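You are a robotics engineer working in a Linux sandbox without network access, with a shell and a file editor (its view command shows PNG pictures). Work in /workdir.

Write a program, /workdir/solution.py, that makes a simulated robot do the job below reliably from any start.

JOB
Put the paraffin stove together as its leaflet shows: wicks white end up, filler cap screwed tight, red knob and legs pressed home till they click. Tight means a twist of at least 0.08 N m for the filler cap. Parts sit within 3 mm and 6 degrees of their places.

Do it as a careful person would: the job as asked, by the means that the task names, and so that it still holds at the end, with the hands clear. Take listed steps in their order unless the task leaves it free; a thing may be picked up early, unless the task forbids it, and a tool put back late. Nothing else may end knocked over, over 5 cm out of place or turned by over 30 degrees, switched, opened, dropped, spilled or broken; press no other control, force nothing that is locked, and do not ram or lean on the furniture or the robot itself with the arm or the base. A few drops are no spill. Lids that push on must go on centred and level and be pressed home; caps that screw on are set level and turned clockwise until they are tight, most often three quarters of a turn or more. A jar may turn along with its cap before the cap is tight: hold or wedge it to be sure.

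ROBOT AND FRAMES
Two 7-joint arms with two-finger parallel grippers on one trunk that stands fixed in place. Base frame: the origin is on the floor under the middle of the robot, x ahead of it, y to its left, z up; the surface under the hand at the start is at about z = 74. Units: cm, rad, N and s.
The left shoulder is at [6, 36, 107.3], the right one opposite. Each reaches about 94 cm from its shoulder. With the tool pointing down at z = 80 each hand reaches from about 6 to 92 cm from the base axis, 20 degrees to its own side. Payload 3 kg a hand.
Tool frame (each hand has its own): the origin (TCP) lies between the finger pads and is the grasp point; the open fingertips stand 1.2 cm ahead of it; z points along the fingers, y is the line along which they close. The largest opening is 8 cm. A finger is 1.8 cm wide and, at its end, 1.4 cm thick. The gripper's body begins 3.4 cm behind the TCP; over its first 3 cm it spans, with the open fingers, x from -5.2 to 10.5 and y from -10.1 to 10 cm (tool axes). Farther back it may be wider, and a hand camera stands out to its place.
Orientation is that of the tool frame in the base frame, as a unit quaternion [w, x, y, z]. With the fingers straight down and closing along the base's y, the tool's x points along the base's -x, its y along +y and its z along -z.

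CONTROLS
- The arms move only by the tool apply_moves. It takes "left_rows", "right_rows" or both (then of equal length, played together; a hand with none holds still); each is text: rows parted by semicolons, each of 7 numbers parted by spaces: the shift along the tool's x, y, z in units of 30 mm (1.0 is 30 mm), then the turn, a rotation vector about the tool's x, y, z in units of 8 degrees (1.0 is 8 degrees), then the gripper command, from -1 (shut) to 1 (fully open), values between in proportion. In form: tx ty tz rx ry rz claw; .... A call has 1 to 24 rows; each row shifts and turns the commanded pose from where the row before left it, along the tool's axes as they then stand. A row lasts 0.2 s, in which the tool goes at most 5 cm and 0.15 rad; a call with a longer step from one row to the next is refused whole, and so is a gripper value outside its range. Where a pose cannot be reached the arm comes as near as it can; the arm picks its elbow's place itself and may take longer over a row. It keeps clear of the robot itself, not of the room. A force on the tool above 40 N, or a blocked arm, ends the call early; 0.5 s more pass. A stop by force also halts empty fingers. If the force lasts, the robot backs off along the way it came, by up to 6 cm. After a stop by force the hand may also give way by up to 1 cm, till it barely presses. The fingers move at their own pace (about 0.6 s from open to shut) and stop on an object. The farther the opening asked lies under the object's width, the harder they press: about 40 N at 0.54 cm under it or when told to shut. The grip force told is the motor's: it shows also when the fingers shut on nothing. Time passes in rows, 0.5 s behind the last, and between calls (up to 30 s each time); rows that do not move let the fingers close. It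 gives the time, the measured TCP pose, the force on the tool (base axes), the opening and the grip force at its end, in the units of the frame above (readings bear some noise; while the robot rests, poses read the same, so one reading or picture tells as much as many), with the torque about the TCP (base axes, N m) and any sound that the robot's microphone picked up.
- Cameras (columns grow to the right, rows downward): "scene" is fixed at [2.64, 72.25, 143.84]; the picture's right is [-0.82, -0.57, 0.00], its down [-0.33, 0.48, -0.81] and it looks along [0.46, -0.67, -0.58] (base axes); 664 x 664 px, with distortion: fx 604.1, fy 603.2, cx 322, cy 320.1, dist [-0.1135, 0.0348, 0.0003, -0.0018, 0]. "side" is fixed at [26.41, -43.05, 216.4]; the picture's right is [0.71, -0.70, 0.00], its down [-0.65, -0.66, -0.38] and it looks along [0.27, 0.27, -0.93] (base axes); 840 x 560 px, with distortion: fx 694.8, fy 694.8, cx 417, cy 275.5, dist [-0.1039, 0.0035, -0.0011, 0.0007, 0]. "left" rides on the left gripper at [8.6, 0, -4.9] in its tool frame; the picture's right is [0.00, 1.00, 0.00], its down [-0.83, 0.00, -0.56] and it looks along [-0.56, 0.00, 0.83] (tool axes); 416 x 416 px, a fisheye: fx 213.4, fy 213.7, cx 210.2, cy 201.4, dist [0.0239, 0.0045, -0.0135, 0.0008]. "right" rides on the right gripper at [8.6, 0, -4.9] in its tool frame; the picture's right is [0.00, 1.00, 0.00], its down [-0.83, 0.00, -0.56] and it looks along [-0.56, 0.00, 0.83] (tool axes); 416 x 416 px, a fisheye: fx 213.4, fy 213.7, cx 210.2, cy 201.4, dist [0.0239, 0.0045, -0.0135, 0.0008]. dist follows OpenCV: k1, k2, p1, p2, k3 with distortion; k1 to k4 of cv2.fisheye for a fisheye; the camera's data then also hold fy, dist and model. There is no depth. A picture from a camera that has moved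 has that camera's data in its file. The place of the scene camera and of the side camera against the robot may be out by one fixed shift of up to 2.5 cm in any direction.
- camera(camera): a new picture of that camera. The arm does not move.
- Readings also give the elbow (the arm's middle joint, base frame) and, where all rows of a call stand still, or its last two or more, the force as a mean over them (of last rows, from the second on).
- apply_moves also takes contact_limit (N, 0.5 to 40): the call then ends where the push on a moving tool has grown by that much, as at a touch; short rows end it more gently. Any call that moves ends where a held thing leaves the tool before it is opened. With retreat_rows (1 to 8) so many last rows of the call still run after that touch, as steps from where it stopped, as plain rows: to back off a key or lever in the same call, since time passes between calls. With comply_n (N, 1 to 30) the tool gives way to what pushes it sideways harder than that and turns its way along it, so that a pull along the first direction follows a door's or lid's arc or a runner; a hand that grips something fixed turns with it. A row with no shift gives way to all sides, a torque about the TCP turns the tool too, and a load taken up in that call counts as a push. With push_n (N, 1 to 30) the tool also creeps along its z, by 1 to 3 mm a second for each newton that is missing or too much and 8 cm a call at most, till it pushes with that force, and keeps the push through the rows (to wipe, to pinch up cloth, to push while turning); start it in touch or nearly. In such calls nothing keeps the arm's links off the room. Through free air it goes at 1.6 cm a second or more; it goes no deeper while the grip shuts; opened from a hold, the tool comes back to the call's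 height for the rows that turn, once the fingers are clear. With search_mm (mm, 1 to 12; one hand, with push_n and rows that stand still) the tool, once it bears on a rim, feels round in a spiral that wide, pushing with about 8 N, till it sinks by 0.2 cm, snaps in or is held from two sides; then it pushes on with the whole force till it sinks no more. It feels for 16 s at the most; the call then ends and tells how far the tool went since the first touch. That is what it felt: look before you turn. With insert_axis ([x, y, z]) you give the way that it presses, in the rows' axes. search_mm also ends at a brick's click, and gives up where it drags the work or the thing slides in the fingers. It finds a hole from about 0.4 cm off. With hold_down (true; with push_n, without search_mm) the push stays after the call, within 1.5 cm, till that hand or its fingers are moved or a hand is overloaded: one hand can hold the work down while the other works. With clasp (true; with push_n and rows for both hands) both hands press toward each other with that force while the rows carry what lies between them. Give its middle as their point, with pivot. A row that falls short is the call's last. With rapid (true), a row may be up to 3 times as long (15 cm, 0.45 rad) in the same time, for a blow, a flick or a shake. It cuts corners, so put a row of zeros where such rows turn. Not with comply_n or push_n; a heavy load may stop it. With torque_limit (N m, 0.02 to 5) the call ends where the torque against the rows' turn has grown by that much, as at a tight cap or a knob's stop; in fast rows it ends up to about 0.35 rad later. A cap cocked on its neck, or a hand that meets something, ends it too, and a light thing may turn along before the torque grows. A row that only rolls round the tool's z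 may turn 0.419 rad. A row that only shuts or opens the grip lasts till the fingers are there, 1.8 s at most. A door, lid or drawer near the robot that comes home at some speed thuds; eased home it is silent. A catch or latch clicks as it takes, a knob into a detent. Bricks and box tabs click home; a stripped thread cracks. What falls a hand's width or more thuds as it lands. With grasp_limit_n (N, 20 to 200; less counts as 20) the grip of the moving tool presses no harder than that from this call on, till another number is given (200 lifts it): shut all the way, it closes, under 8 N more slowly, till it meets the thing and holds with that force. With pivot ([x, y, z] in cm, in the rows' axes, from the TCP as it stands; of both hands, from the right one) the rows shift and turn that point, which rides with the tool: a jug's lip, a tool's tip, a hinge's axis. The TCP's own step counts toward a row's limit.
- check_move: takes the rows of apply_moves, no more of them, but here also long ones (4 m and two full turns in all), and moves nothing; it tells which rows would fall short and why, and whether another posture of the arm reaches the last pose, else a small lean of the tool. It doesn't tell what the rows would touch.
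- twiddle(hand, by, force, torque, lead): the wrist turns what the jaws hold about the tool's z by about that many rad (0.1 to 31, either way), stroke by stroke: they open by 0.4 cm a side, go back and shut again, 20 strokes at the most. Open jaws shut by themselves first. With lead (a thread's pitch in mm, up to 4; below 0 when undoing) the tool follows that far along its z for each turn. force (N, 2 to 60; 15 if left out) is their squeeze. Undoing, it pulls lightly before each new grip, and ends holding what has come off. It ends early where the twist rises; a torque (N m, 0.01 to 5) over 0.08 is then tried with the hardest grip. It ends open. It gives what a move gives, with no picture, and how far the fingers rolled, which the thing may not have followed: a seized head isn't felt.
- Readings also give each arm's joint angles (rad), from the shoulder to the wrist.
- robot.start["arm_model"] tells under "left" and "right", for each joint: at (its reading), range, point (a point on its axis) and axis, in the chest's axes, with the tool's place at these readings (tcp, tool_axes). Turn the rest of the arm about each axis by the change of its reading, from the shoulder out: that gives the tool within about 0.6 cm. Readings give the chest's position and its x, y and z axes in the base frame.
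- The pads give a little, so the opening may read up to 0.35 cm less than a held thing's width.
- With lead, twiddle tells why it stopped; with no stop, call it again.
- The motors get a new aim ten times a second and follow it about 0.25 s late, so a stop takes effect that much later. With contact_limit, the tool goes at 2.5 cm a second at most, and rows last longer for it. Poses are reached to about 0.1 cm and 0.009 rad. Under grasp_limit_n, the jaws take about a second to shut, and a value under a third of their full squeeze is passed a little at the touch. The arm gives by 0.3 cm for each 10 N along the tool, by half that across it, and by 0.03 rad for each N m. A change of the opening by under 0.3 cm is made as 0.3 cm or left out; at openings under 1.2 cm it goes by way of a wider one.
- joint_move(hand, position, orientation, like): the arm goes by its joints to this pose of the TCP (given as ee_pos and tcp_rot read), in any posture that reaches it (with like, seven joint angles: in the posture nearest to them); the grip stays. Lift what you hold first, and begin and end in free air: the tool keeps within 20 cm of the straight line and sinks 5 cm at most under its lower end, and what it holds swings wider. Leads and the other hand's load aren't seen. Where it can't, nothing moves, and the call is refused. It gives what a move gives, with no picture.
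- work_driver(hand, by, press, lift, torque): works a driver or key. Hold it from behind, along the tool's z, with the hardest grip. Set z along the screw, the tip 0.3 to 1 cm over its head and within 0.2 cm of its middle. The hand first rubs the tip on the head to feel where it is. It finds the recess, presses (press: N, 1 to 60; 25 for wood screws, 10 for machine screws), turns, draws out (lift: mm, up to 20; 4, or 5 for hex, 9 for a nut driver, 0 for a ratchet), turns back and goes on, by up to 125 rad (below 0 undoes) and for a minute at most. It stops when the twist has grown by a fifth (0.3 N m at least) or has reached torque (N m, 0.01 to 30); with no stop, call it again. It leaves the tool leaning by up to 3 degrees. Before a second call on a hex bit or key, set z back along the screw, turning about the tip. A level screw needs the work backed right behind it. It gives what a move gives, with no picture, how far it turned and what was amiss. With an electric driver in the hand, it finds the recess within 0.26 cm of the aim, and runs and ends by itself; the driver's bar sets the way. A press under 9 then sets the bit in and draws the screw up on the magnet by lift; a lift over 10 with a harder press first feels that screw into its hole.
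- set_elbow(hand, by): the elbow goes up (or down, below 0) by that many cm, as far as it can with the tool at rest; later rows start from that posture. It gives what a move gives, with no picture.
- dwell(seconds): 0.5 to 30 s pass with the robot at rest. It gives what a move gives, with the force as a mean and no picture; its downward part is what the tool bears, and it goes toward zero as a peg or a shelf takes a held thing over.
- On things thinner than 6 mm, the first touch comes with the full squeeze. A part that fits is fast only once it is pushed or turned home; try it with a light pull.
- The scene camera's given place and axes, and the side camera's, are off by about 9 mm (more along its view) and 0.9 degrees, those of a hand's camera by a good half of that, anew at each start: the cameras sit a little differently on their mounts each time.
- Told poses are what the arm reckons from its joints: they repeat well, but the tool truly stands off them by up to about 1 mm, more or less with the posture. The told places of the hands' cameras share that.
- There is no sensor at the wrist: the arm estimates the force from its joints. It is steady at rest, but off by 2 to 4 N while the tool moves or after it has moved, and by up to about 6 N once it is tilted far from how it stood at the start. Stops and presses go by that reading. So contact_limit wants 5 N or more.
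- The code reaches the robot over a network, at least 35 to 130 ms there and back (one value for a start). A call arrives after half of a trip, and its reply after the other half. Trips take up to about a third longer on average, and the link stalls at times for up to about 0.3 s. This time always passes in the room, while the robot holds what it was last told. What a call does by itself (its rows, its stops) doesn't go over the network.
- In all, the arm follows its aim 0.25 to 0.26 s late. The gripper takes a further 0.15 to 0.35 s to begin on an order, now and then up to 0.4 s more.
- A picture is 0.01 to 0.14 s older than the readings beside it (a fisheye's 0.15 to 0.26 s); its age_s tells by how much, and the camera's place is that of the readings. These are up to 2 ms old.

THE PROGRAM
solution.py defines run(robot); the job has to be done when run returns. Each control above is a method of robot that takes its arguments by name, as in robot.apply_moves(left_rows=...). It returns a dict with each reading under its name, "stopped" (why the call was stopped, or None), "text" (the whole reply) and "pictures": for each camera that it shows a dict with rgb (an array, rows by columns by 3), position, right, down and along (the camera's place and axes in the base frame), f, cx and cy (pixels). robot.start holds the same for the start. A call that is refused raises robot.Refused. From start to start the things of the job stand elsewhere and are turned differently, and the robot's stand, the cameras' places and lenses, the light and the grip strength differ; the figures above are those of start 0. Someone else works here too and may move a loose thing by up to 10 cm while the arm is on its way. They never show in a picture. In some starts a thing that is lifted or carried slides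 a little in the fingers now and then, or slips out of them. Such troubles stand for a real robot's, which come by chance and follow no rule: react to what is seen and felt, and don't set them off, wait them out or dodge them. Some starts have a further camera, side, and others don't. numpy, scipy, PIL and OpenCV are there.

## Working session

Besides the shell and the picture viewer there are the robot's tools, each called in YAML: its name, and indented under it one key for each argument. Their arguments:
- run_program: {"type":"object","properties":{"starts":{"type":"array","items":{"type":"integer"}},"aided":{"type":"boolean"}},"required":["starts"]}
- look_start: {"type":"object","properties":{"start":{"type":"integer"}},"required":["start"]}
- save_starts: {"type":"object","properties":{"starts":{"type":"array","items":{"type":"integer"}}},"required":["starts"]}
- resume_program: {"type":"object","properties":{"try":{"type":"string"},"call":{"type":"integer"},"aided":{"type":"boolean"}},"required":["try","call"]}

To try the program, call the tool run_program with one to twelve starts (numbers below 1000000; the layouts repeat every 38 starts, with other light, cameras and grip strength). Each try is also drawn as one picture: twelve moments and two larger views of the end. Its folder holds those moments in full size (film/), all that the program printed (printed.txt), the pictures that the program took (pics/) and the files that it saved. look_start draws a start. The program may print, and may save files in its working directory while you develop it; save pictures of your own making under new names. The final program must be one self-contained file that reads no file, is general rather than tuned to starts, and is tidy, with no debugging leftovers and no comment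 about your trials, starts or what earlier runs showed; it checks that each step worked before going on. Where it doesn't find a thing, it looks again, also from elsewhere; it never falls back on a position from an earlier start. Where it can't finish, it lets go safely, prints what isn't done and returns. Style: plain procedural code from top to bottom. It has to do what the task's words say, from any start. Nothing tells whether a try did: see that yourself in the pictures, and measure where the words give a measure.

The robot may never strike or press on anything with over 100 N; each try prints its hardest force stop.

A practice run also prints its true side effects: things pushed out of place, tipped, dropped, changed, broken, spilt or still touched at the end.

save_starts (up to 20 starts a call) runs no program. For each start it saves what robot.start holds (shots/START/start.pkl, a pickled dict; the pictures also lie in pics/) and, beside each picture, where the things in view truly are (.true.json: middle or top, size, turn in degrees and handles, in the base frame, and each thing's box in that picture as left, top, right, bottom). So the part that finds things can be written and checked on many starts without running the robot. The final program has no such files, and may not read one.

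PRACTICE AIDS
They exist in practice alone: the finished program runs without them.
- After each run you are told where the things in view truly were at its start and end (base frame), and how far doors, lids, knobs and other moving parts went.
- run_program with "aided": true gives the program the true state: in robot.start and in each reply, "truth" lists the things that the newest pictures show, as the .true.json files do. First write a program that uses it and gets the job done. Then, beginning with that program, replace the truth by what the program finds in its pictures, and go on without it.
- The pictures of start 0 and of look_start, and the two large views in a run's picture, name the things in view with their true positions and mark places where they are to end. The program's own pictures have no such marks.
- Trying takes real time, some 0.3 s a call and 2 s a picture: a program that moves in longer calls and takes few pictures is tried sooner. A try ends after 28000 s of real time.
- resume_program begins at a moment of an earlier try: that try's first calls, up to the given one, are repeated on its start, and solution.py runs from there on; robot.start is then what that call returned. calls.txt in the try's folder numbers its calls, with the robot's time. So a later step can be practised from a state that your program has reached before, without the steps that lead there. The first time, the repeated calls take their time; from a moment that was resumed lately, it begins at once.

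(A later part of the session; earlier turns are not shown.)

```bash
cd /workdir && cat src/g_room.py src/h_plan.py src/i_look.py
```

```text
# ---------------------------------------------------------------- room to move
# A solid is a row of numbers: its foot, its axes, its length, its inner and outer radius and its two half widths.

def solid(pose, length, outer=FAR, inner=-FAR, half=(FAR, FAR)):
    return np.r_[pose[0], pose[1].ravel(), length, inner, outer, half]


def solids_of(name, pose):
    part = PARTS[name]
    if name != 'pan support':
        return [solid(pose, part['height'], part['radius'], part['radius'] - part.get('wall', FAR))]
    pieces = [solid(pose, 1.75, part['radius'], part['radius'] - part['wall'])]
    for k in range(3):
        fin = (k + 0.5) * THIRD
        pieces.append(solid(compose(pose, (9.2 * flat(k * THIRD), EYE)), 1.2, 1.1))
        pieces.append(solid(compose(pose, (6.7 * flat(fin), turn(UP * fin))), part['height'], half=(3.7, 0.2)))
    return pieces


def room(without=None):
    """Everything that is known to stand on the table, apart from the loose part at the given pose."""
    solids = [solid((UP * (TABLE - 30), EYE), 30.0)]
    if 'board' in state:
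        solids.append(solid(raised(state['board'], -5.0), 5.0, half=BOARD_HALF))
        solids.append(solid(compose(state['leaflet'], (0 * UP, turn([0, 0.56, 0]))), 31.0, half=(1.0, 22.0)))
    if 'tank' in state:
        solids += [solid(state['tank'], height, radius) for radius, height in ((12.0, 5.2), (7.8, 7.0), (2.35, 7.7))]
        for places, radius in ((TUBES, 0.8), (SOCKETS, 1.0), ([NECK], 1.1), ([SPINDLE], 0.5)):
            solids += [solid((at_height(on_tank(place), BOARD), EYE), place[2], radius) for place in places]
    for name, point in state['racks']:
        solids.append(solid((point, state['board'][1]), 1.35, half=PARTS[name]['rack']))
    for item in state['done']:
        solids += solids_of(item[0], home_of(item))
    for name, poses in state['loose'].items():
        solids += [piece for pose in poses if pose is not without for piece in solids_of(name, pose)]
    return np.array(solids)


def distances(points, solids):
    """How far each point is from the nearest solid."""
    u, v, h = np.moveaxis((points - solids[:, None, :3]) @ solids[:, 3:12].reshape(-1, 3, 3), -1, 0)
    length, inner, outer, a, b = solids[:, 12:].T[..., None]
    r = np.hypot(u, v)
    return np.maximum.reduce([inner - r, r - outer, np.abs(u) - a, np.abs(v) - b, -h, h - length]).min(0)


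def block(*bounds):
    return corners(*[np.linspace(low, high, math.ceil((high - low) / 1.7) + 1) for low, high in bounds])


FINGER = np.array([[x, share * np.interp(z, [-2.3, -0.5], [2.7, 1.4]), z] for x in (-0.9, 0.0, 0.9)
                   for share in (0.0, 0.5, 1.0) for z in (1.2, 0.6, 0.0, -0.5, -1.1, -1.7, -2.3, -2.9)])
BODY = np.vstack([block((-2, 2), (-10.3, 10.3), (-5.0, -3.4)), corners((-2, 2), np.linspace(-10.3, 10.3, 12), (-8, -11.5)),
                  block((-5.25, -3), (-1.6, 1.6), (-8.2, -4.2)), block((7.3, 11), (-2, 2), (-8.2, -4.6)),
                  corners((3.2, 5.2), (-1.5, 0, 1.5), (-6.6,)), corners((-3.2, 3.2), (-5, -3, 3, 5), (-6, -9))])
BALLS = np.array([[0, 0, -12, 4.9], [0, 0, -16, 4.9], [0, 0, -21, 5.5], [0, 6.5, -13, 3.0], [0, -6.5, -13, 3.0]])


def fingers(gap):
    return np.vstack([(FINGER + [0, gap / 2, 0]) * [1, side, 1] for side in (-1, 1)])


def placed(pose, points):
    return pose[0] + points @ pose[1].T


def body_room(hand, pose, solids):
    balls = np.vstack([placed(pose, BALLS[:, :3]), wrist(hand, pose)])
    return min(distances(placed(pose, BODY), solids).min(), (distances(balls, solids) - [*BALLS[:, 3], 7.0]).min())


def hull_of(name):
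    """Points on a part's rims and sides, in its own frame."""
    radius, height = PARTS[name]['radius'], PARTS[name]['height']
    return np.vstack([circle(UP * z, radius, 6 + int(2 * radius))[0] for z in np.linspace(0, height, 4)])


def carried(hand):
    """The fingers and what they hold, as points in the tool's frame."""
    points = fingers(max(state['jaws'][hand], float(read(hand, 'opening'))))
    return np.vstack([points, placed(state['held'][1], hull_of(state['held'][0]))]) if state['held'] else points


def route(hand, start, end, points, solids):
    """The corners of a way up, across and down that keeps clear of the solids."""
    def is_clear(pose):
        below = placed(pose, np.vstack([points, BODY]))[:, 2].min() < CRUISE
        return not below and distances(placed(pose, points), solids).min() > 2.0 and body_room(hand, pose, solids) > 2.0

    for z in np.arange(CRUISE + 1.5, 125.0, 1.5):
        first, last = (raised(pose, max(0.0, z - pose[0][2])) for pose in (start, end))
        if all(is_clear(pose) for pose in [first] + between(hand, first, last, 2.5, 0.25)):
            break
    return [first, first, last, last, end]


def go(hand, pose):
    move(hand, *route(hand, tool(hand), pose, carried(hand), room()), step=3.0 if state['held'] else 4.5)


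def use(hand):
    """Takes the other hand out of the way."""
    if norm(tool(OTHER[hand])[0] - rest_pose(OTHER[hand])[0]) > 3.0:
        go(OTHER[hand], rest_pose(OTHER[hand]))
    state['hand'] = hand
    if abs(read(hand, 'joint angles')[2]) > 1.2 and not state['held']:
        untwist(hand)


def untwist(hand):
    """Gives the arm its plain posture back, well away from the work."""
    p, R = rest_pose(hand)
    go(hand, (p, R))
    call('joint_move', hand=hand, position=list(p), orientation=[0.0, 0.0, 1.0, 0.0],
         like=[0.55 * SIDE[hand], -0.8, 0.0, 2.75, 0.0, 1.2, 0.55 * SIDE[hand]])
    note('NOTE untwist', read(hand, 'joint angles'), tool(hand)[0], state['reading']['stopped'])


def rest_pose(hand):
    return vec(32.0, 52.0 * SIDE[hand], 108.0), DOWN


def nearer_hand(point):
    return min(SIDE, key=lambda hand: norm(point - shoulder(hand)))


def view(hand, pose):
    """Takes a picture from the pose, or from the nearest one that is free and in reach."""
    solids = room()
    for _ in range(60):
        if stretch(hand, pose) > 69.0:
            pose = pose[0] + unit(at_height(shoulder(hand) - pose[0], 0.0)), pose[1]
        elif min(distances(placed(pose, carried(hand)), solids).min(), body_room(hand, pose, solids)) < 2.5:
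            pose = raised(pose, 1.0)
    use(hand)
    go(hand, pose)
    return look(hand)


# ---------------------------------------------------------------- choosing a grip
# A grip is the tool's pose in the frame of the part; the tool may lean about the line along which the fingers close.

def grip_of(beside, height, lean, back):
    R = DOWN @ turn([0.0, lean, 0.0])
    return vec(*beside, height) - back * R[:, 2], R


def shallowness(name, height):
    """A cost for grips that take in less of a part than the best one does."""
    short = abs(height - PARTS[name]['grips'][0])
    return short + 4.0 * short ** 2 * (name in SQUAT)


def grips_for(name, source, target):
    """The ways to hold a part, as (cost, beside, height, lean, back), the cheapest first."""
    part = PARTS[name]
    heights, backs = part['grips'], (0.0, 0.25, 0.5, 0.8) if tilt_of(source) > 1.0 or name in SQUAT else (0.0,)
    if tilt_of(target) > 1.0:
        heights, leans = [part['height'] / 2], [(2.0 * abs(lean), math.pi / 2 + lean) for lean in (0.0, -0.3, 0.3, -0.6, 0.6)]
    elif tilt_of(source) > 1.0:
        leans = [(0.0, lean) for lean in (0.8, 0.95, 1.1, 1.3)]
    else:
        leans = [(2.0 * lean, lean) for lean in [0.0, 0.15, 0.3, 0.5] + [0.7, 0.9] * (name in RACKED)]
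    return sorted({(cost + shallowness(name, height + back) + 0.1 * j, beside, height, sign * lean, back)
                   for cost, lean in leans for sign in (-1, 1) for height in heights
                   for j, beside in enumerate(part.get('beside', [(0, 0)])) for back in backs})


def pose_cost(hand, pose, gap, solids, own):
    """How awkward a pose is; the solids in own are in the way of the hand's body only, as are all where gap is None."""
    length = stretch(hand, pose)
    twist = abs(yaw_and_lean(hand, pose)[0] - easy_yaw(hand, pose[0]))
    tilt = angle(-UP, pose[1][:, 2])
    if not 25.0 < length < 71.3 or twist > 2.5 or tilt > 1.35 or bend(hand, pose) < 0.05:
        return math.inf
    tips = 1.0 if gap is None else distances(placed(raised(pose, 0.35), fingers(gap)), solids).min()
    if tips < 0.6 and distances(placed(pose, fingers(gap)), solids).min() < 0.15:
        return math.inf
    body, near_part = body_room(hand, pose, solids), body_room(hand, pose, own)
    if body < 0.4 or near_part < 0.25:
        return math.inf
    return (0.25 * max(0.0, length - 67.0) + 2.0 * max(0.0, 0.4 - bend(hand, pose)) + 0.1 * twist ** 2 + 0.4 * tilt
            + 3.0 * max(0.0, 0.6 - tips) + 1.5 * max(0.0, 1.5 - body) + max(0.0, 0.8 - near_part))


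def tried_before(pose):
    """A cost for poses like those that have led to trouble with this part."""
    return sum(max(0.0, 1.5 - 2.0 * norm(turn_of(R.T @ pose[1]))) for p, R in state['tried'] if norm(p - pose[0]) < 2.0)


def ways_to_hold(hand, name, pose, grip, gap, solids, sweeps=(0.0,)):
    """The three best turns of a grip about the part's axis, as (cost, pose of the tool)."""
    own = np.array(solids_of(name, pose))
    spins = (np.arange(3) + 0.5) * THIRD if name == 'pan support' else np.arange(36) * math.pi / 18
    if name == 'pan support' and grip[0][0] < 0:
        spins = spins + math.pi
    ways = []
    for spin in spins:
        poses = [compose(pose, compose((0 * UP, turn(UP * (spin - sweep))), grip)) for sweep in sweeps]
        ways.append((max(pose_cost(hand, each, gap, solids, own) for each in poses) + tried_before(poses[0]), poses[0]))
    return sorted((way for way in ways if way[0] < math.inf), key=lambda way: way[0])[:3]


def open_gap(name):
    return min(8.0, PARTS[name]['width'] + (3.0 if 'wall' in PARTS[name] else 1.7 if name != 'inner sleeve' else 3.0))


def ways_home(hand, name, home, grip, solids):
    """The walls of the sleeves leave no more room between them than the fingers take."""
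    return ways_to_hold(hand, name, home, grip, None if 'wall' in PARTS[name] else PARTS[name]['width'] + 1.0, solids)


def ways_down(hand, name, target, beside, height, lean, back, solids):
    """A squat part may be let go leaning, since it falls onto its lower end."""
    for left in (0.0, 0.2, 0.35, 0.5, 0.62) if name in SQUAT else (0.0,):
        grip = grip_of(beside, height, lean - math.copysign(min(left, abs(lean)), lean), back)
        grip = raised(grip, PARTS[name]['radius'] * math.sin(left))
        ways = ways_to_hold(hand, name, target, grip, PARTS[name]['width'] + 1.0, solids)
        if ways or left >= abs(lean):
            return [(cost + 2.0 * left, pose) for cost, pose in ways]
    return []


def plans(name, source, target, final):
    """Ways to take a part from one pose to another, as (cost, hand, grip, pick pose, put pose), the best first."""
    solids = room(source)
    found = []
    for cost, *hold in grips_for(name, source, target):
        grip = grip_of(*hold)
        if len(found) > 12 and cost > min(plan[0] for plan in found):
            continue
        for hand in SIDE:
            picks = ways_to_hold(hand, name, source, grip, open_gap(name), solids)
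            if picks:
                puts = ways_home(hand, name, target, grip, solids) if final else ways_down(hand, name, target, *hold, solids)
                found += [(cost + a + b + 0.01 * norm(pick[0] - shoulder(hand)), hand, grip, pick, put)
                          for a, pick in picks for b, put in puts]
    return sorted(found, key=lambda plan: plan[0])


def way_home(hand, item):
    """The tool's pose for the seat, with the part held as it is."""
    name, inside = state['held']
    grip = inverse(inside)
    if name == 'pan support':
        grip = compose((0 * UP, turn(UP * -bearing(grip[0]))), grip)
    for _, put in ways_home(hand, name, home_of(item), grip, room()):
        if in_reach(hand, [raised(put, PARTS[name]['hover']), put]):
            return put
    raise Trouble('the %s cannot reach its place as it is held' % name)


def hover_over(name, source, pick):
    """The pose over the grip at which the fingers are clear of the part."""
    top = placed(source, hull_of(name))[:, 2].max()
    return raised(pick, top + 2.0 - placed(pick, fingers(open_gap(name)))[:, 2].min())


def workable(name, source, found, hover):
    """The first of the plans whose whole way the arm can go."""
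    for plan in found[:40]:
        _, hand, grip, pick, put = plan
        over, load = hover_over(name, source, pick), placed(inverse(grip), hull_of(name))
        way = route(hand, pick, raised(put, hover), np.vstack([fingers(PARTS[name]['width']), load]), room(source))
        use(hand)
        if in_reach(hand, [raised(over, max(0.0, CRUISE + 3.0 - over[0][2])), pick, *way[1::2], put]):
            return plan
    return None


def free_spots(name, source):
    """Free places on the board that both hands can get at, the best first."""
    part = PARTS[name]
    size = part['radius'] if name in SQUAT or tilt_of(source) < 1.0 else math.hypot(part['radius'], part['height'] / 2)
    xs, ys = (np.arange(size + 2.0 - half, half - size - 2.0, 1.5) for half in BOARD_HALF)
    points = placed(state['board'], corners(xs, ys, (1.0,)))
    space = distances(points, room(source)[2:]) - size
    far = np.max([np.linalg.norm(points - shoulder(hand), axis=1) for hand in SIDE], 0)
    scores = np.minimum(space, 6.0) - 0.3 * np.maximum(far, 70.0) - 0.02 * np.linalg.norm(points - source[0], axis=1)
    spots = []
    for k in np.argsort(-scores):
        if space[k] > 1.2 and len(spots) < 5 and all(norm(points[k] - spot) > 6.0 for spot in spots):
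            spots.append(points[k])
    return [at_height(spot, BOARD) for spot in spots]


def plan_rest(item, source):
    """A plan that sets the part down on the board so that it can go to the stove from there, and its pose there."""
    name = item[0]
    for spot in free_spots(name, source):
        if name in SQUAT or tilt_of(source) < 1.0:
            targets = [(spot, EYE)]
        else:
            targets = [lying_pose(name, spot, heading)[0] for heading in np.arange(6) * math.pi / 3]
        onward = [(plans(name, target, home_of(item), True)[:1], target) for target in targets]
        for _, target in sorted(((found[0][0], target) for found, target in onward if found), key=lambda entry: entry[0]):
            plan = workable(name, source, plans(name, source, target, False), 3.0)
            if plan:
                return [(plan, target)]
    return []


# ---------------------------------------------------------------- looking round

def eye_pose(eye, yaw, lean):
    R = upright(yaw) @ turn([0.0, lean, 0.0])
    return eye - R @ LENS, R


def sweep(hand, middle, round_):
    """Pictures of one side of the table; every round takes them from other places."""
    shift = 5.0 * flat(2.4 * round_) * (round_ > 0)
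    views = [(-16, 16, 0.0), (-12, 42, 0.0), (2, 54, -1.1), (6, 28, 0.0), (-4, 16, 0.9)]
    return [view(hand, eye_pose(vec(middle[0] + x, middle[1] + y * SIDE[hand], 106.0) + shift, yaw * SIDE[hand], 0.3))
            for x, y, yaw in views]


def fit_tank(shots, mount=False):
    """Finds the tank anew, wherever it stands; tells whether it was seen."""
    middle, _ = tank_middle(shots)
    guess = at_height(middle, BOARD), turn(UP * tank_yaw(shots, middle))
    screens = [(at_height(middle, foot[2]), *rest) for foot, *rest in screens_but(None)[1:]] if state['done'] else []
    pose, quality = fit(shots, tank_outline, guess, [2, 2, 0.02, 1e-3, 1e-3, 0.1], (16, 12, 8, 6, 4, 3, 2, 2, 2),
                        screens, mount=mount)
    note('tank', pose[0], round(bearing(pose[1][:, 0]), 3), round(quality, 2))
    if quality > 0.4:
        state['tank'] = pose
    return quality > 0.4


def calibrate(hand, middle):
    """Looks at the tank from five sides, to learn where it stands and how the camera sits on the hand."""
    side = SIDE[hand]
    views = [(0.0, 6, 13, 0.0), (-1.2 * side, 5, 9, 0.0), (0.0, 0, 9, 0.4), (side, 5, 9, 0.0), (0.0, 3, 7, 0.0)]
    for round_ in range(4):
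        state['mount'][hand] = np.zeros(6)
        shots = [view(hand, view_pose(at_height(middle, BOARD + 7.0), yaw + 0.15 * round_, ahead, above, (0.0, lean)))
                 for yaw, ahead, above, lean in views]
        if fit_tank(shots, mount=True) and norm((state['tank'][0] - middle)[:2]) < 5.0:
            state['balance'][hand] = white_balance(shots, state['tank'][0])
            return
        middle = tank_middle(shots + sweep(hand, middle, round_))[0]
    raise Trouble('the tank was not found')


def take_stock(shots, name, middle, reach, doubt=1.0):
    """Replaces what is known of the parts of one kind round a middle by what the pictures show."""
    others = [pose for pose in state['loose'][name] if (np.abs(middle_of(name, pose) - middle)[:2] > reach).any()]
    found = candidates(shots, name, middle, reach)
    note('stock', name, *['%s t%.2f q%.2f s%.2f;' % (pose[0].round(2).tolist(), tilt_of(pose), q, s) for pose, q, s in found[max(0, missing(name) - 1):missing(name) + 1]])
    seen = [pose for pose, quality, _ in found if quality > doubt * PARTS[name]['sure']
            and all(norm(pose[0] - other[0]) > 2.0 for other in others)][:missing(name)]
    state['loose'][name] = (seen + others)[:missing(name)]
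    for pose in seen if name in RACKED else ():
        if tilt_of(pose) < 0.1 and past_edge(pose[0])[0] < -1.0 and all(norm(pose[0] - point) > 1.0 for _, point in state['racks']):
            state['racks'].append((name, at_height(pose[0], BOARD)))
    return seen


def survey(round_):
    """Looks over the whole table for the parts that are not on the stove yet."""
    shots = sweep('right', state['tank'][0], round_) + sweep('left', state['tank'][0], round_)
    if 'board' not in state:
        state['board'] = find_board(shots)[0]
        state['leaflet'] = find_leaflet(shots)[1:]
    for name in PARTS:
        if missing(name):
            take_stock(shots, name, state['board'][0], np.add(BOARD_HALF, 17.0), 0.9 if name in RACKED else 0.55)


def end_roughness(shot, name, pose, z):
    """How uneven an end of a lying part looks, and how squarely the camera sees it."""
    radius = PARTS[name]['radius']
    disc = placed(pose, np.vstack([circle(UP * z, share * radius, 16)[0] for share in (0.1, 0.3, 0.5, 0.7)]))
    pixels = project(shot, disc)
    square = unit(camera(shot)[0] - disc.mean(0)) @ pose[1][:, 2] * (1 if z else -1)
    light = np.log(sample(shot['rgb'], pixels).sum(1) + 20.0)
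    return float(light.std()), max(0.0, square - 0.2) * (sample(shot['clear'], pixels).min() > 0.9)


def closed_end_up(hand, name, pose):
    """A lying part's pose with z towards its closed end, which is plain where the open one is not."""
    middle, axis, height = middle_of(name, pose), pose[1][:, 2], PARTS[name]['height']
    vote = 0.0
    for sign in (-1, 1):
        yaw = easy_yaw(hand, middle) + np.clip(wrap(bearing(-sign * axis) - easy_yaw(hand, middle)), -2.4, 2.4)
        shot = view(hand, view_pose(middle + sign * axis * height / 2, yaw, 0.0, 4.0))
        for z in (0.0, height):
            roughness, weight = end_roughness(shot, name, pose, z)
            note('end', sign, z, round(roughness, 3), round(weight, 2))
            vote += weight * math.log(roughness / 0.08 + 0.1) * (-1 if z else 1)
    return pose if vote > 0 else (pose[0] + axis * height, pointing(-axis))


def look_closely(name, pose):
    """Looks at a part from three sides; returns the poses of the parts of its kind that are there."""
    middle = middle_of(name, pose)
    hand = nearer_hand(middle)
    top = at_height(middle, placed(pose, hull_of(name))[:, 2].max())
    shots = [view(hand, view_pose(top, easy_yaw(hand, middle) + yaw, 1.0, 6.0 + 0.6 * PARTS[name]['radius']))
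             for yaw in (-1.7, 0.0, 1.7)]
    seen = take_stock(shots, name, middle, (12.0, 12.0))
    if seen and tilt_of(seen[0]) > 1.0 and name not in RACKED:
        seen[0] = state['loose'][name][0] = fit_part(shots, name, closed_end_up(hand, name, seen[0]), LEVEL, (8, 6, 4, 3, 2, 2))[0]
    return seen


def locate(name, careful):
    """The pose of the part to take next."""
    for round_ in range(1, 5):
        known = sorted(state['loose'][name], key=lambda pose: norm(pose[0] - state['tank'][0]))
        if known and name in RACKED and not careful:
            return known[0]
        seen = look_closely(name, known[0]) if known else []
        if seen:
            return min(seen, key=lambda pose: norm(pose[0] - state['tank'][0]))
        if not state['loose'][name]:
            state['surveys'] += 1
            survey(state['surveys'])
    raise Trouble('no %s was found' % name)
```

```bash
cd /workdir && cat src/j_work.py src/dbg.py
```

```text
# ---------------------------------------------------------------- taking a part
# state['held'] is the name of the part in the hand and its pose in the tool's frame, or None.

def is_holding(hand, name):
    width = PARTS[name]['width']
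    return state['jaws'][hand] == 0 and abs(read(hand, 'opening') - width) < min(0.35, 0.6 * width)


def last_look(hand, name, source, over):
    """Makes sure that the part is still there and corrects its place across the line of sight."""
    middle, solids = middle_of(name, source), room(source)
    poses = [over] + [view_pose(over[0], easy_yaw(hand, middle) + yaw, 0.0, 2.0) for yaw in (0, -0.8, 0.8, -1.6, 1.6, -2.4, 2.4)]
    free = [pose for pose in poses if distances(np.linspace(placed(pose, LENS), middle, 40)[:-3], solids).min() > 0.4]
    if free and free[0] is not over:
        shot = view(hand, free[0])
    else:
        go(hand, over)
        shot = look(hand)
    seen, quality = fit([shot], outline_of(name), source, [1.0, 1.0, 0.01, 1e-3, 1e-3, 1e-3], (8, 6, 4, 3, 2, 2), screens_but(name))
    note('pick', name, seen[0], 'shift', seen[0] - source[0], round(quality, 2))
    if quality < 0.8 * PARTS[name]['sure'] or norm(seen[0] - source[0]) > 0.9:
        raise Trouble('the %s is not where it was' % name)
    across = unit(np.cross(UP, middle - shot['eye']))
    return source[0] + across * ((seen[0] - source[0]) @ across), source[1]


def pick(hand, name, source, pose):
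    inside = compose(inverse(pose), source)
    use(hand)
    jaws(hand, open_gap(name))
    seen = last_look(hand, name, source, hover_over(name, source, pose))
    pose = compose(seen, inverse(inside))
    state['tried'].append(pose)
    if norm(tool(hand)[0] - hover_over(name, seen, pose)[0]) > 1.0:
        go(hand, hover_over(name, seen, pose))
    move(hand, hover_over(name, seen, pose))
    for height in (1.0, 0.0):
        move(hand, raised(pose, height), step=0.5, contact_limit=12)
    jaws(hand, 0.0)
    note('grip', read(hand, 'opening'))
    if not is_holding(hand, name):
        raise Trouble('the fingers did not close on the %s' % name)
    state['loose'][name] = [other for other in state['loose'][name] if other is not source]
    state['held'], state['taken from'] = (name, inside), seen
    move(hand, raised(pose, 3.0), step=0.6)


def in_hand(shot):
    """A picture with its camera's place, and what can hide the held part, given in the tool's frame."""
    p, R = inverse(shot['tool'])
    screens = [(p + R @ foot, R @ axis, *size) for foot, axis, *size in screens_but(None)]
    return {**shot, 'eye': p + R @ shot['eye'], 'axes': R @ shot['axes'], 'screens': screens}


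def past_held(shot):
    """A picture with the held part masked out."""
    clear = shot['clear'].copy()
    if state['held'] and state['held'][0] != 'pan support':
        name, inside = state['held']
        pixels = project(shot, placed(compose(shot['tool'], inside), hull_of(name)))
        cv2.fillConvexPoly(clear, cv2.convexHull(pixels.astype(np.int32)), 0)
    return {**shot, 'clear': cv2.erode(clear, np.ones((5, 5), np.uint8))}


def refit_held(hand, shots):
    """Corrects the held part's pose in the hand."""
    name, inside = state['held']
    if not is_holding(hand, name):
        raise Trouble('the %s has slipped out of the fingers' % name)
    slack = [0.3, 0.05, 0.3, 0.08, 0.08, 0.08] if 'wall' in PARTS[name] else [0.1, 0.02, 0.1, 0.003, 0.03, 0.003]
    shots, slides = [in_hand(shot) for shot in shots], (0.0, 0.5, -0.5, 1.0)
    fits = [fit(shots, outline_of(name, True), (inside[0] - slide * inside[1][:, 2], inside[1]), slack, (8, 6, 4, 3, 2, 2),
                about=(0 * UP, EYE)) for slide in slides]
    (pose, quality), _ = max(zip(fits, slides), key=lambda result: result[0][1] - 0.05 * bool(result[1]))
    change = compose(pose, inverse(inside))
    note('held', change[0], turn_of(change[1]), round(quality, 2))
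    if quality > 0.7 * PARTS[name]['sure']:
        state['held'] = name, pose


def let_go(hand):
    """Opens the fingers a little and lifts them off."""
    if state['jaws'][hand] == 0:
        jaws(hand, read(hand, 'opening') + 1.0)
    state['held'] = None
    move(hand, raised(tool(hand), 5.0), step=0.8)


def press(hand, force, rows, **options):
    """Pushes straight down with the given force."""
    stopped = play(hand, still(rows), push_n=force, insert_axis=list(-tool(hand)[1][2]), **options)['stopped']
    if stopped and 'search_mm' not in options:
        raise Trouble(stopped)


def ease(hand, force):
    """Takes back what the arm has given under a push."""
    play(hand, rows_through(hand, [raised(tool(hand), 0.028 * force)], 0.3) + still(1))


def put_down(hand, pose, resting):
    """Sets the held part down off the stove, where it is expected to come to rest."""
    name = state['held'][0]
    go(hand, raised(pose, 3.0))
    if not touch(hand, raised(pose, 1.0), 0.5, 8):
        touch(hand, raised(pose, -0.5), 0.2, 5)
    if name in RACKED and tool(hand)[0][2] > pose[0][2] + 0.7:
        press(hand, 8, 4, search_mm=5)
    note('down', tool(hand)[0] - pose[0])
    let_go(hand)
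    state['loose'][name].append(resting)


# ---------------------------------------------------------------- putting a part on the stove

def refit_tank(shots):
    """Corrects the tank's pose as these pictures show it; tells whether they show it near where it was."""
    p, R = state['tank']
    pose, quality = fit([past_held(shot) for shot in shots], tank_outline, (at_height(p, BOARD), turn(UP * bearing(R[:, 0]))),
                        [0.5, 0.5, 0.05, 1e-4, 1e-4, 0.02], (8, 6, 4, 3, 2, 2), screens_but(None)[1:])
    note('tank', pose[0], 'shift', pose[0] - p, round(bearing(pose[1][:, 0]) - bearing(R[:, 0]), 4), round(quality, 2))
    if quality > 0.4:
        state['tank'] = pose
    return quality > 0.4


def find_tank_again(hand):
    for round_ in range(3):
        middle = tank_middle([past_held(shot) for shot in round_tank(hand, state['tank'][0], 22.0, round_)])[0]
        if fit_tank([past_held(shot) for shot in round_tank(hand, middle, 13.0, round_)]):
            return
    raise Trouble('the tank was not found again')


def round_tank(hand, middle, distance, round_):
    """Pictures of the tank from three sides."""
    yaws = easy_yaw(hand, middle) + 0.2 * round_ + vec(-1.9, 0.0, 1.9)
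    return [view(hand, eye_pose(at_height(middle, 101.0) - distance * flat(yaw), yaw, 0.0)) for yaw in yaws]


def overview_pose(hand, item, over):
    """A second place from which the camera sees the seat past the held part."""
    name = item[0]
    yaw, easy = yaw_and_lean(hand, over)[0], easy_yaw(hand, over[0])
    if name == 'leg':
        yaws = [easy + wrap(bearing(state['tank'][0] - seat_of(item)) + by - easy) for by in (-0.6, 0.0, 0.6)]
        yaw = max(yaws, key=lambda other: min(abs(other - yaw), 0.8) - 9.0 * (abs(other - easy) > 2.5))
        return at_height(seat_of(item), over[0][2]), upright(yaw)
    ahead = 7.0 + PARTS[name]['radius'] * ('wall' in PARTS[name])
    return view_pose(at_height(state['tank'][0], over[0][2]), yaw, ahead, 4.0)


def aim(item, R):
    """The tool's pose, turned about as R is, that sets the held part upright on its seat."""
    foot, axes = state['held'][1]
    R = swing(R @ axes[:, 2], UP) @ R
    if item[0] == 'pan support':
        R = turn(UP * wrap(3 * (bearing(home_of(item)[1][:, 0]) - bearing(R @ axes[:, 0]))) / 3) @ R
    return seat_of(item) - R @ foot, R


def line_up(hand, item, put):
    """Brings the held part over its seat, by what the camera shows of both; returns the tool's pose for the seat."""
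    hover = PARTS[item[0]]['hover']
    for _ in range(3):
        shots = [view(hand, overview_pose(hand, item, raised(put, hover)))]
        go(hand, raised(put, hover))
        shots.append(look(hand))
        refit_held(hand, shots)
        if refit_tank(shots):
            put = aim(item, put[1])
            move(hand, raised(put, hover))
            return put
        find_tank_again(hand)
        put = way_home(hand, item)
    raise Trouble('the tank cannot be made out')


def insert(hand, item, put, aside):
    """Lowers the held part into its guide, feeling round for it if need be; tells whether it has gone in."""
    part = PARTS[item[0]]
    depth = part['entry'] - part['seat']
    put = put[0] + aside * unit(at_height(put[1][:, 0], 0.0)), put[1]
    if not touch(hand, raised(put, depth + 1.2), 0.5, 8) and not touch(hand, raised(put, depth + 0.5), 0.3, 8):
        spy('over', item[0], hand)
        touch(hand, raised(put, -0.4), 0.2, 5)
        note('touch', tool(hand)[0] - put[0])
        for options in ({}, {'search_mm': 4}):
            if tool(hand)[0][2] - put[0][2] > part['caught']:
                press(hand, 9, 4, **options)
                note('search', options, tool(hand)[0] - put[0], brief())
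    return tool(hand)[0][2] - put[0][2] <= part['caught']


def click_home(hand, name):
    for force in (16, 22, 28):
        if 'snap' not in state['heard']:
            press(hand, force, 6)
            note('press', force, tool(hand)[0], state['heard'].split())
    press(hand, 14, 3)
    ease(hand, 14)
    if 'snap' not in state['heard']:
        raise Trouble('the %s did not click' % name)


def check_home(hand, item, height):
    """Looks at a part that has been let go; one that is not in its place counts as loose again."""
    name, part = item[0], PARTS[item[0]]
    yaw, easy = yaw_and_lean(hand, tool(hand))[0], easy_yaw(hand, tool(hand)[0])
    shots = [look(hand)]
    for by in (1.3, 2.4):
        shots.append(view(hand, view_pose(seat_of(item) + UP * part['height'], yaw - math.copysign(by, yaw - easy), 1.0, 6.0)))
        refit_tank(shots)
        home = raised(home_of(item), height - part['seat'])
        fits = [fit_part(shots, name, raised(home, z), [0.2, 0.2, 0.3, 0.03, 0.03, 0.03]) for z in (0.0, 0.7, 1.4)]
        pose, quality = max(fits, key=lambda result: result[1] - 0.1 * norm(result[0][0] - home[0]))
        off = middle_of(name, pose) - middle_of(name, home)
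        note('home', off, round(tilt_of(pose), 3), round(quality, 2))
        spy('end', name, hand)
        if name in CLICKING or quality > 0.85 * part['sure'] and np.abs(off).max() < 0.4 and tilt_of(pose) < 0.08:
            return
    state['done'].remove(item)
    state['loose'][name] += [pose] * (quality > 0.85 * part['sure'])
    raise Trouble('the %s does not sit in its place' % name)


def put_on(hand, item, put):
    name = item[0]
    state['heard'] = ''
    for aside in (0.0, 0.0, 0.5, -0.5, None):
        if aside is None:
            raise Trouble('the %s does not go into its place' % name)
        put = line_up(hand, item, put)
        if insert(hand, item, put, aside):
            break
        move(hand, raised(tool(hand), 2.0), step=0.5)
    if name in CLICKING:
        click_home(hand, name)
    let_go(hand)
    state['done'].add(item)
    check_home(hand, item, PARTS[name]['seat'])


def screw(hand, pose):
    """Turns the cap stroke by stroke until the twist has risen to the torque asked for; tells how far."""
    rolled = 0.0
    for _ in range(24):
        reply = call('twiddle', hand=hand, by=STROKE, force=15, torque=0.13, lead=2)
        state['jaws'][hand] = float(read(hand, 'opening'))
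        rolled += float(reply['fingers rolled'])
        if reply['stopped']:
            note('screw', round(rolled, 1), reply['stopped'], tool(hand)[0] - pose[0])
        if 'rose to the torque' in str(reply['stopped']):
            return rolled
        move(hand, (at_height(pose[0], tool(hand)[0][2]), pose[1]), contact_limit=15)
    raise Trouble('the filler cap does not get tight')


def tighten(item, attempt):
    """Screws the cap down that sits on the neck."""
    name, solids = item[0], room()
    ways = [(cost + height + 0.5 * (hand != state['hand']), hand, pose) for hand in SIDE for height in (1.8, 2.0, 2.2, 2.5)
            for cost, pose in ways_to_hold(hand, name, home_of(item), grip_of((0, 0), height, 0.0, 0.0), open_gap(name), solids,
                                           (0.0, STROKE / 2, STROKE))]
    if not ways:
        raise Trouble('the filler cap is out of reach')
    _, hand, pose = min(ways, key=lambda way: way[0])
    note('PLAN', ('tighten', 0), hand, 'lean 0', pose[0] - seat_of(item))
    grip = compose(inverse(state['tank']), pose)
    if not refit_tank(round_tank(hand, state['tank'][0], 13.0, attempt)):
        find_tank_again(hand)
    pose = compose(state['tank'], grip)
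    state['tried'].append(pose)
    jaws(hand, open_gap(name))
    go(hand, raised(pose, 3.0))
    move(hand, pose, step=0.5, contact_limit=12)
    jaws(hand, 0.0)
    if not is_holding(hand, name):
        raise Trouble('the fingers did not close on the filler cap')
    screw(hand, pose)
    let_go(hand)
    check_home(hand, item, PARTS[name]['home'])
    state['tight'] = True


def draw_tank_near():
    """Slides the tank a little towards the robot, by a leg socket, if its neck is beyond the reach of both hands."""
    neck = on_tank(NECK)
    hand = nearer_hand(neck + vec(0.0, 3.0, 0.0))
    if min(norm((neck - shoulder(each))[:2]) for each in SIDE) < 79.2:
        return
    way = min(4.5, norm((neck - shoulder(hand))[:2]) - 78.0) * unit(at_height(shoulder(hand) - neck, 0.0))
    socket = max((on_tank(place) for place in SOCKETS), key=lambda point: point @ way)
    yaw = bearing(socket - state['tank'][0])
    pose = at_height(socket, BOARD + 6.8), upright(easy_yaw(hand, socket) + wrap(2 * (yaw - easy_yaw(hand, socket))) / 2)
    use(hand)
    jaws(hand, 3.8)
    go(hand, raised(pose, 3.0))
    move(hand, pose, step=0.4, contact_limit=12)
    jaws(hand, 0.0)
    note('NOTE socket', read(hand, 'opening'))
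    move(hand, (pose[0] + way, pose[1]), step=0.3, contact_limit=25)
    let_go(hand)
    state['tank'] = state['tank'][0] + way, state['tank'][1]
    find_tank_again(hand)


# ---------------------------------------------------------------- the job

def bring_home(item, careful):
    """Takes one part to the stove, by way of a rest on the board where it cannot go there at once."""
    name = item[0]
    for _ in range(4):
        source = locate(name, careful)
        direct = not (name in SQUAT and tilt_of(source) > 0.1)
        plan = direct and workable(name, source, plans(name, source, home_of(item), True), PARTS[name]['hover'])
        resting = None
        if not plan or name in SQUAT and plan[0] > 4.0:
            options = [(plan, None)] * bool(plan) + plan_rest(item, source)
            if not options:
                raise Trouble('there is no way to take the %s' % name)
            plan, resting = min(options, key=lambda option: option[0][0] + 1.5 * bool(option[1]))
        tell_plan(item if resting is None else ('rest', resting[0]), source, plan)
        _, hand, _, grip_pose, put = plan
        pick(hand, name, source, grip_pose)
        if resting is None:
            return put_on(hand, item, put)
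        put_down(hand, put, resting)
    raise Trouble('the %s cannot be brought to the stove' % name)


def recover():
    """Gets the working hand empty and clear; a part that it still holds goes back to where it came from."""
    hand = state['hand']
    try:
        if state['held'] and is_holding(hand, state['held'][0]):
            move(hand, raised(tool(hand), 2.5), step=0.5, contact_limit=12)
            if abs(read(hand, 'joint angles')[2]) > 1.2:
                untwist(hand)
            put_down(hand, compose(state['taken from'], inverse(state['held'][1])), state['taken from'])
    except Trouble as trouble:
        print('While putting a part back:', trouble)
    try:
        let_go(hand)
    except Trouble as trouble:
        print('While letting go:', trouble)


def insist(step, *arguments, attempts=6):
    """Tries a step until it works; the step is told how often it has failed."""
    for attempt in range(attempts):
        try:
            return step(*arguments, attempt)
        except Trouble as trouble:
            print('Trying again:', trouble)
            note('TROUBLE', arguments, trouble, brief())
            recover()
    raise Trouble('too many tries have failed')


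def get_to_know(hand, attempt):
    pictures = state['robot'].start['pictures']
    middle = state['tank'][0] if 'tank' in state else tank_middle([make_shot(each, pictures[each]) for each in SIDE])[0]
    calibrate(hand, middle)


def prepare(attempt):
    survey(attempt)
    if any(len(state['loose'][name]) < missing(name) for name in PARTS):
        survey(attempt + 1)
    draw_tank_near()


def assemble(item, attempt):
    if attempt in (2, 4):
        state['surveys'] += 1
        survey(state['surveys'])
    bring_home(item, attempt > 0)
    state['tried'] = []


def run(robot):
    state.update(robot=robot, reading=robot.start, heard='', hand='left', held=None, done=set(), racks=[], tried=[], tight=False,
                 surveys=0, loose={name: [] for name in PARTS}, jaws={hand: 8.0 for hand in SIDE}, mount={hand: np.zeros(6) for hand in SIDE},
                 balance={hand: np.ones(3, np.float32) for hand in SIDE})
    items = [(name, k) for name in PARTS for k in range(len(PARTS[name]['places']))]
    try:
        if not resume():
            for hand in SIDE:
                insist(get_to_know, hand, attempts=2)
            insist(prepare, attempts=2)
            checkpoint()
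        for item in items:
            if item not in state['done']:
                insist(assemble, item, attempts=ATTEMPTS)
                if item[0] == 'filler cap':
                    insist(tighten, item, attempts=3)
                checkpoint()
    except Trouble as trouble:
        print('Stopped:', trouble)
    try:
        use(OTHER[state['hand']])
    except Trouble as trouble:
        print('While drawing back:', trouble)
    undone = [name for name in PARTS if missing(name)]
    print('Not done: ' + ', '.join(undone) if undone else 'The stove is put together.')


import pickle, time
np.set_printoptions(precision=2, suppress=True, linewidth=200)
DBG = dict(n=0, calls=0, log=open('log.txt', 'w'))
def note(*a):
    print('%4.0f' % state['reading'].get('time_s', 0), 'p%d' % DBG['n'], *a, file=DBG['log'], flush=True)
def look(hand):
    r = state['robot'].camera(camera=hand); s = make_shot(hand, r['pictures'][hand])
    DBG['n'] += 1
    d = {k: v for k, v in s.items() if k not in ('layers', 'clear', 'rgb')}
    d['raw'] = np.array(r['pictures'][hand]['rgb']).astype(np.uint8); d['truth'] = r.get('truth'); d['state'] = snapshot()
    pickle.dump(d, open('p%03d.pkl' % DBG['n'], 'wb'))
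    return s
def snapshot():
    return pickle.loads(pickle.dumps({k: v for k, v in state.items() if k not in ('robot', 'reading')}))
def checkpoint():
    pickle.dump(snapshot(), open('cp_%02d.pkl' % len(state['done']), 'wb')); note('checkpoint', len(state['done']))
def brief():
    skip = ('time_s', 'left_', 'right_', 'chest', 'left joints', 'right joints', 'stopped in', 'truth')
    return ' | '.join(l for l in state['reading']['text'].split('\n') if not l.startswith(skip))[:300]
def tell_plan(item, source, plan):
    c, hand, grip, pk, pt = plan
    note('PLAN', item, hand, 'cost %.2f' % c, 'src', source[0], 'tilt %.2f' % tilt_of(source), 'grip', grip[0], 'lean %.2f' % angle(-UP, grip[1][:, 2]),
         'yaws %.2f %.2f' % (yaw_and_lean(hand, pk)[0], yaw_and_lean(hand, pt)[0]), 'stretch %.1f %.1f' % (stretch(hand, pk), stretch(hand, pt)))
TN = {'filler cap': 'filler cap', 'wick': 'wick', 'leg': 'stove leg', 'inner sleeve': 'inner flame sleeve', 'outer sleeve': 'outer flame sleeve', 'heat shield': 'heat shield', 'pan support': 'pan support', 'red knob': 'knob'}
def spy(label, name, hand):
    if 'truth' not in state['robot'].start: return
    T = state['robot'].camera(camera=hand).get('truth') or []
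    p = tool(hand)[0]
    c = sorted((t for t in T if TN[name] in t['name']), key=lambda t: norm(np.array(t['centre']) - p))[:1]
    note('  spy', label, [(t['centre'], t['tilt']) for t in c], 'thought', middle_of(name, compose(tool(hand), state['held'][1])) if state['held'] else '', [(t['centre'], t['yaw']) for t in T if 'tank' in t['name']])
ATTEMPTS = 5
def resume():
    import os
    if not os.path.exists('/workdir/resume.txt') or state['robot'].start['time_s'] < 1: return False
    d, n = open('/workdir/resume.txt').read().split()
    state.update(pickle.load(open('/workdir/runs/%s/cp_%02d.pkl' % (d, int(n)), 'rb'))); call('dwell', seconds=0.5); note('checkpoint', 0); return True
_call = call
DBG['j'] = open('joints.txt', 'w')
def call(name, **arguments):
    r = _call(name, **arguments)
    for h in SIDE:
        if h + '_rows' in arguments or arguments.get('hand') == h:
            print('%.0f' % r['time_s'], h, name, *['%.3f' % v for v in [*r[h + '_joint angles'], *r[h + '_ee_pos'], *r[h + '_tcp_rot'], *r[h + '_elbow']]], 'short' if 'out of reach' in r['text'] else '', file=DBG['j'], flush=True)
    return r
```

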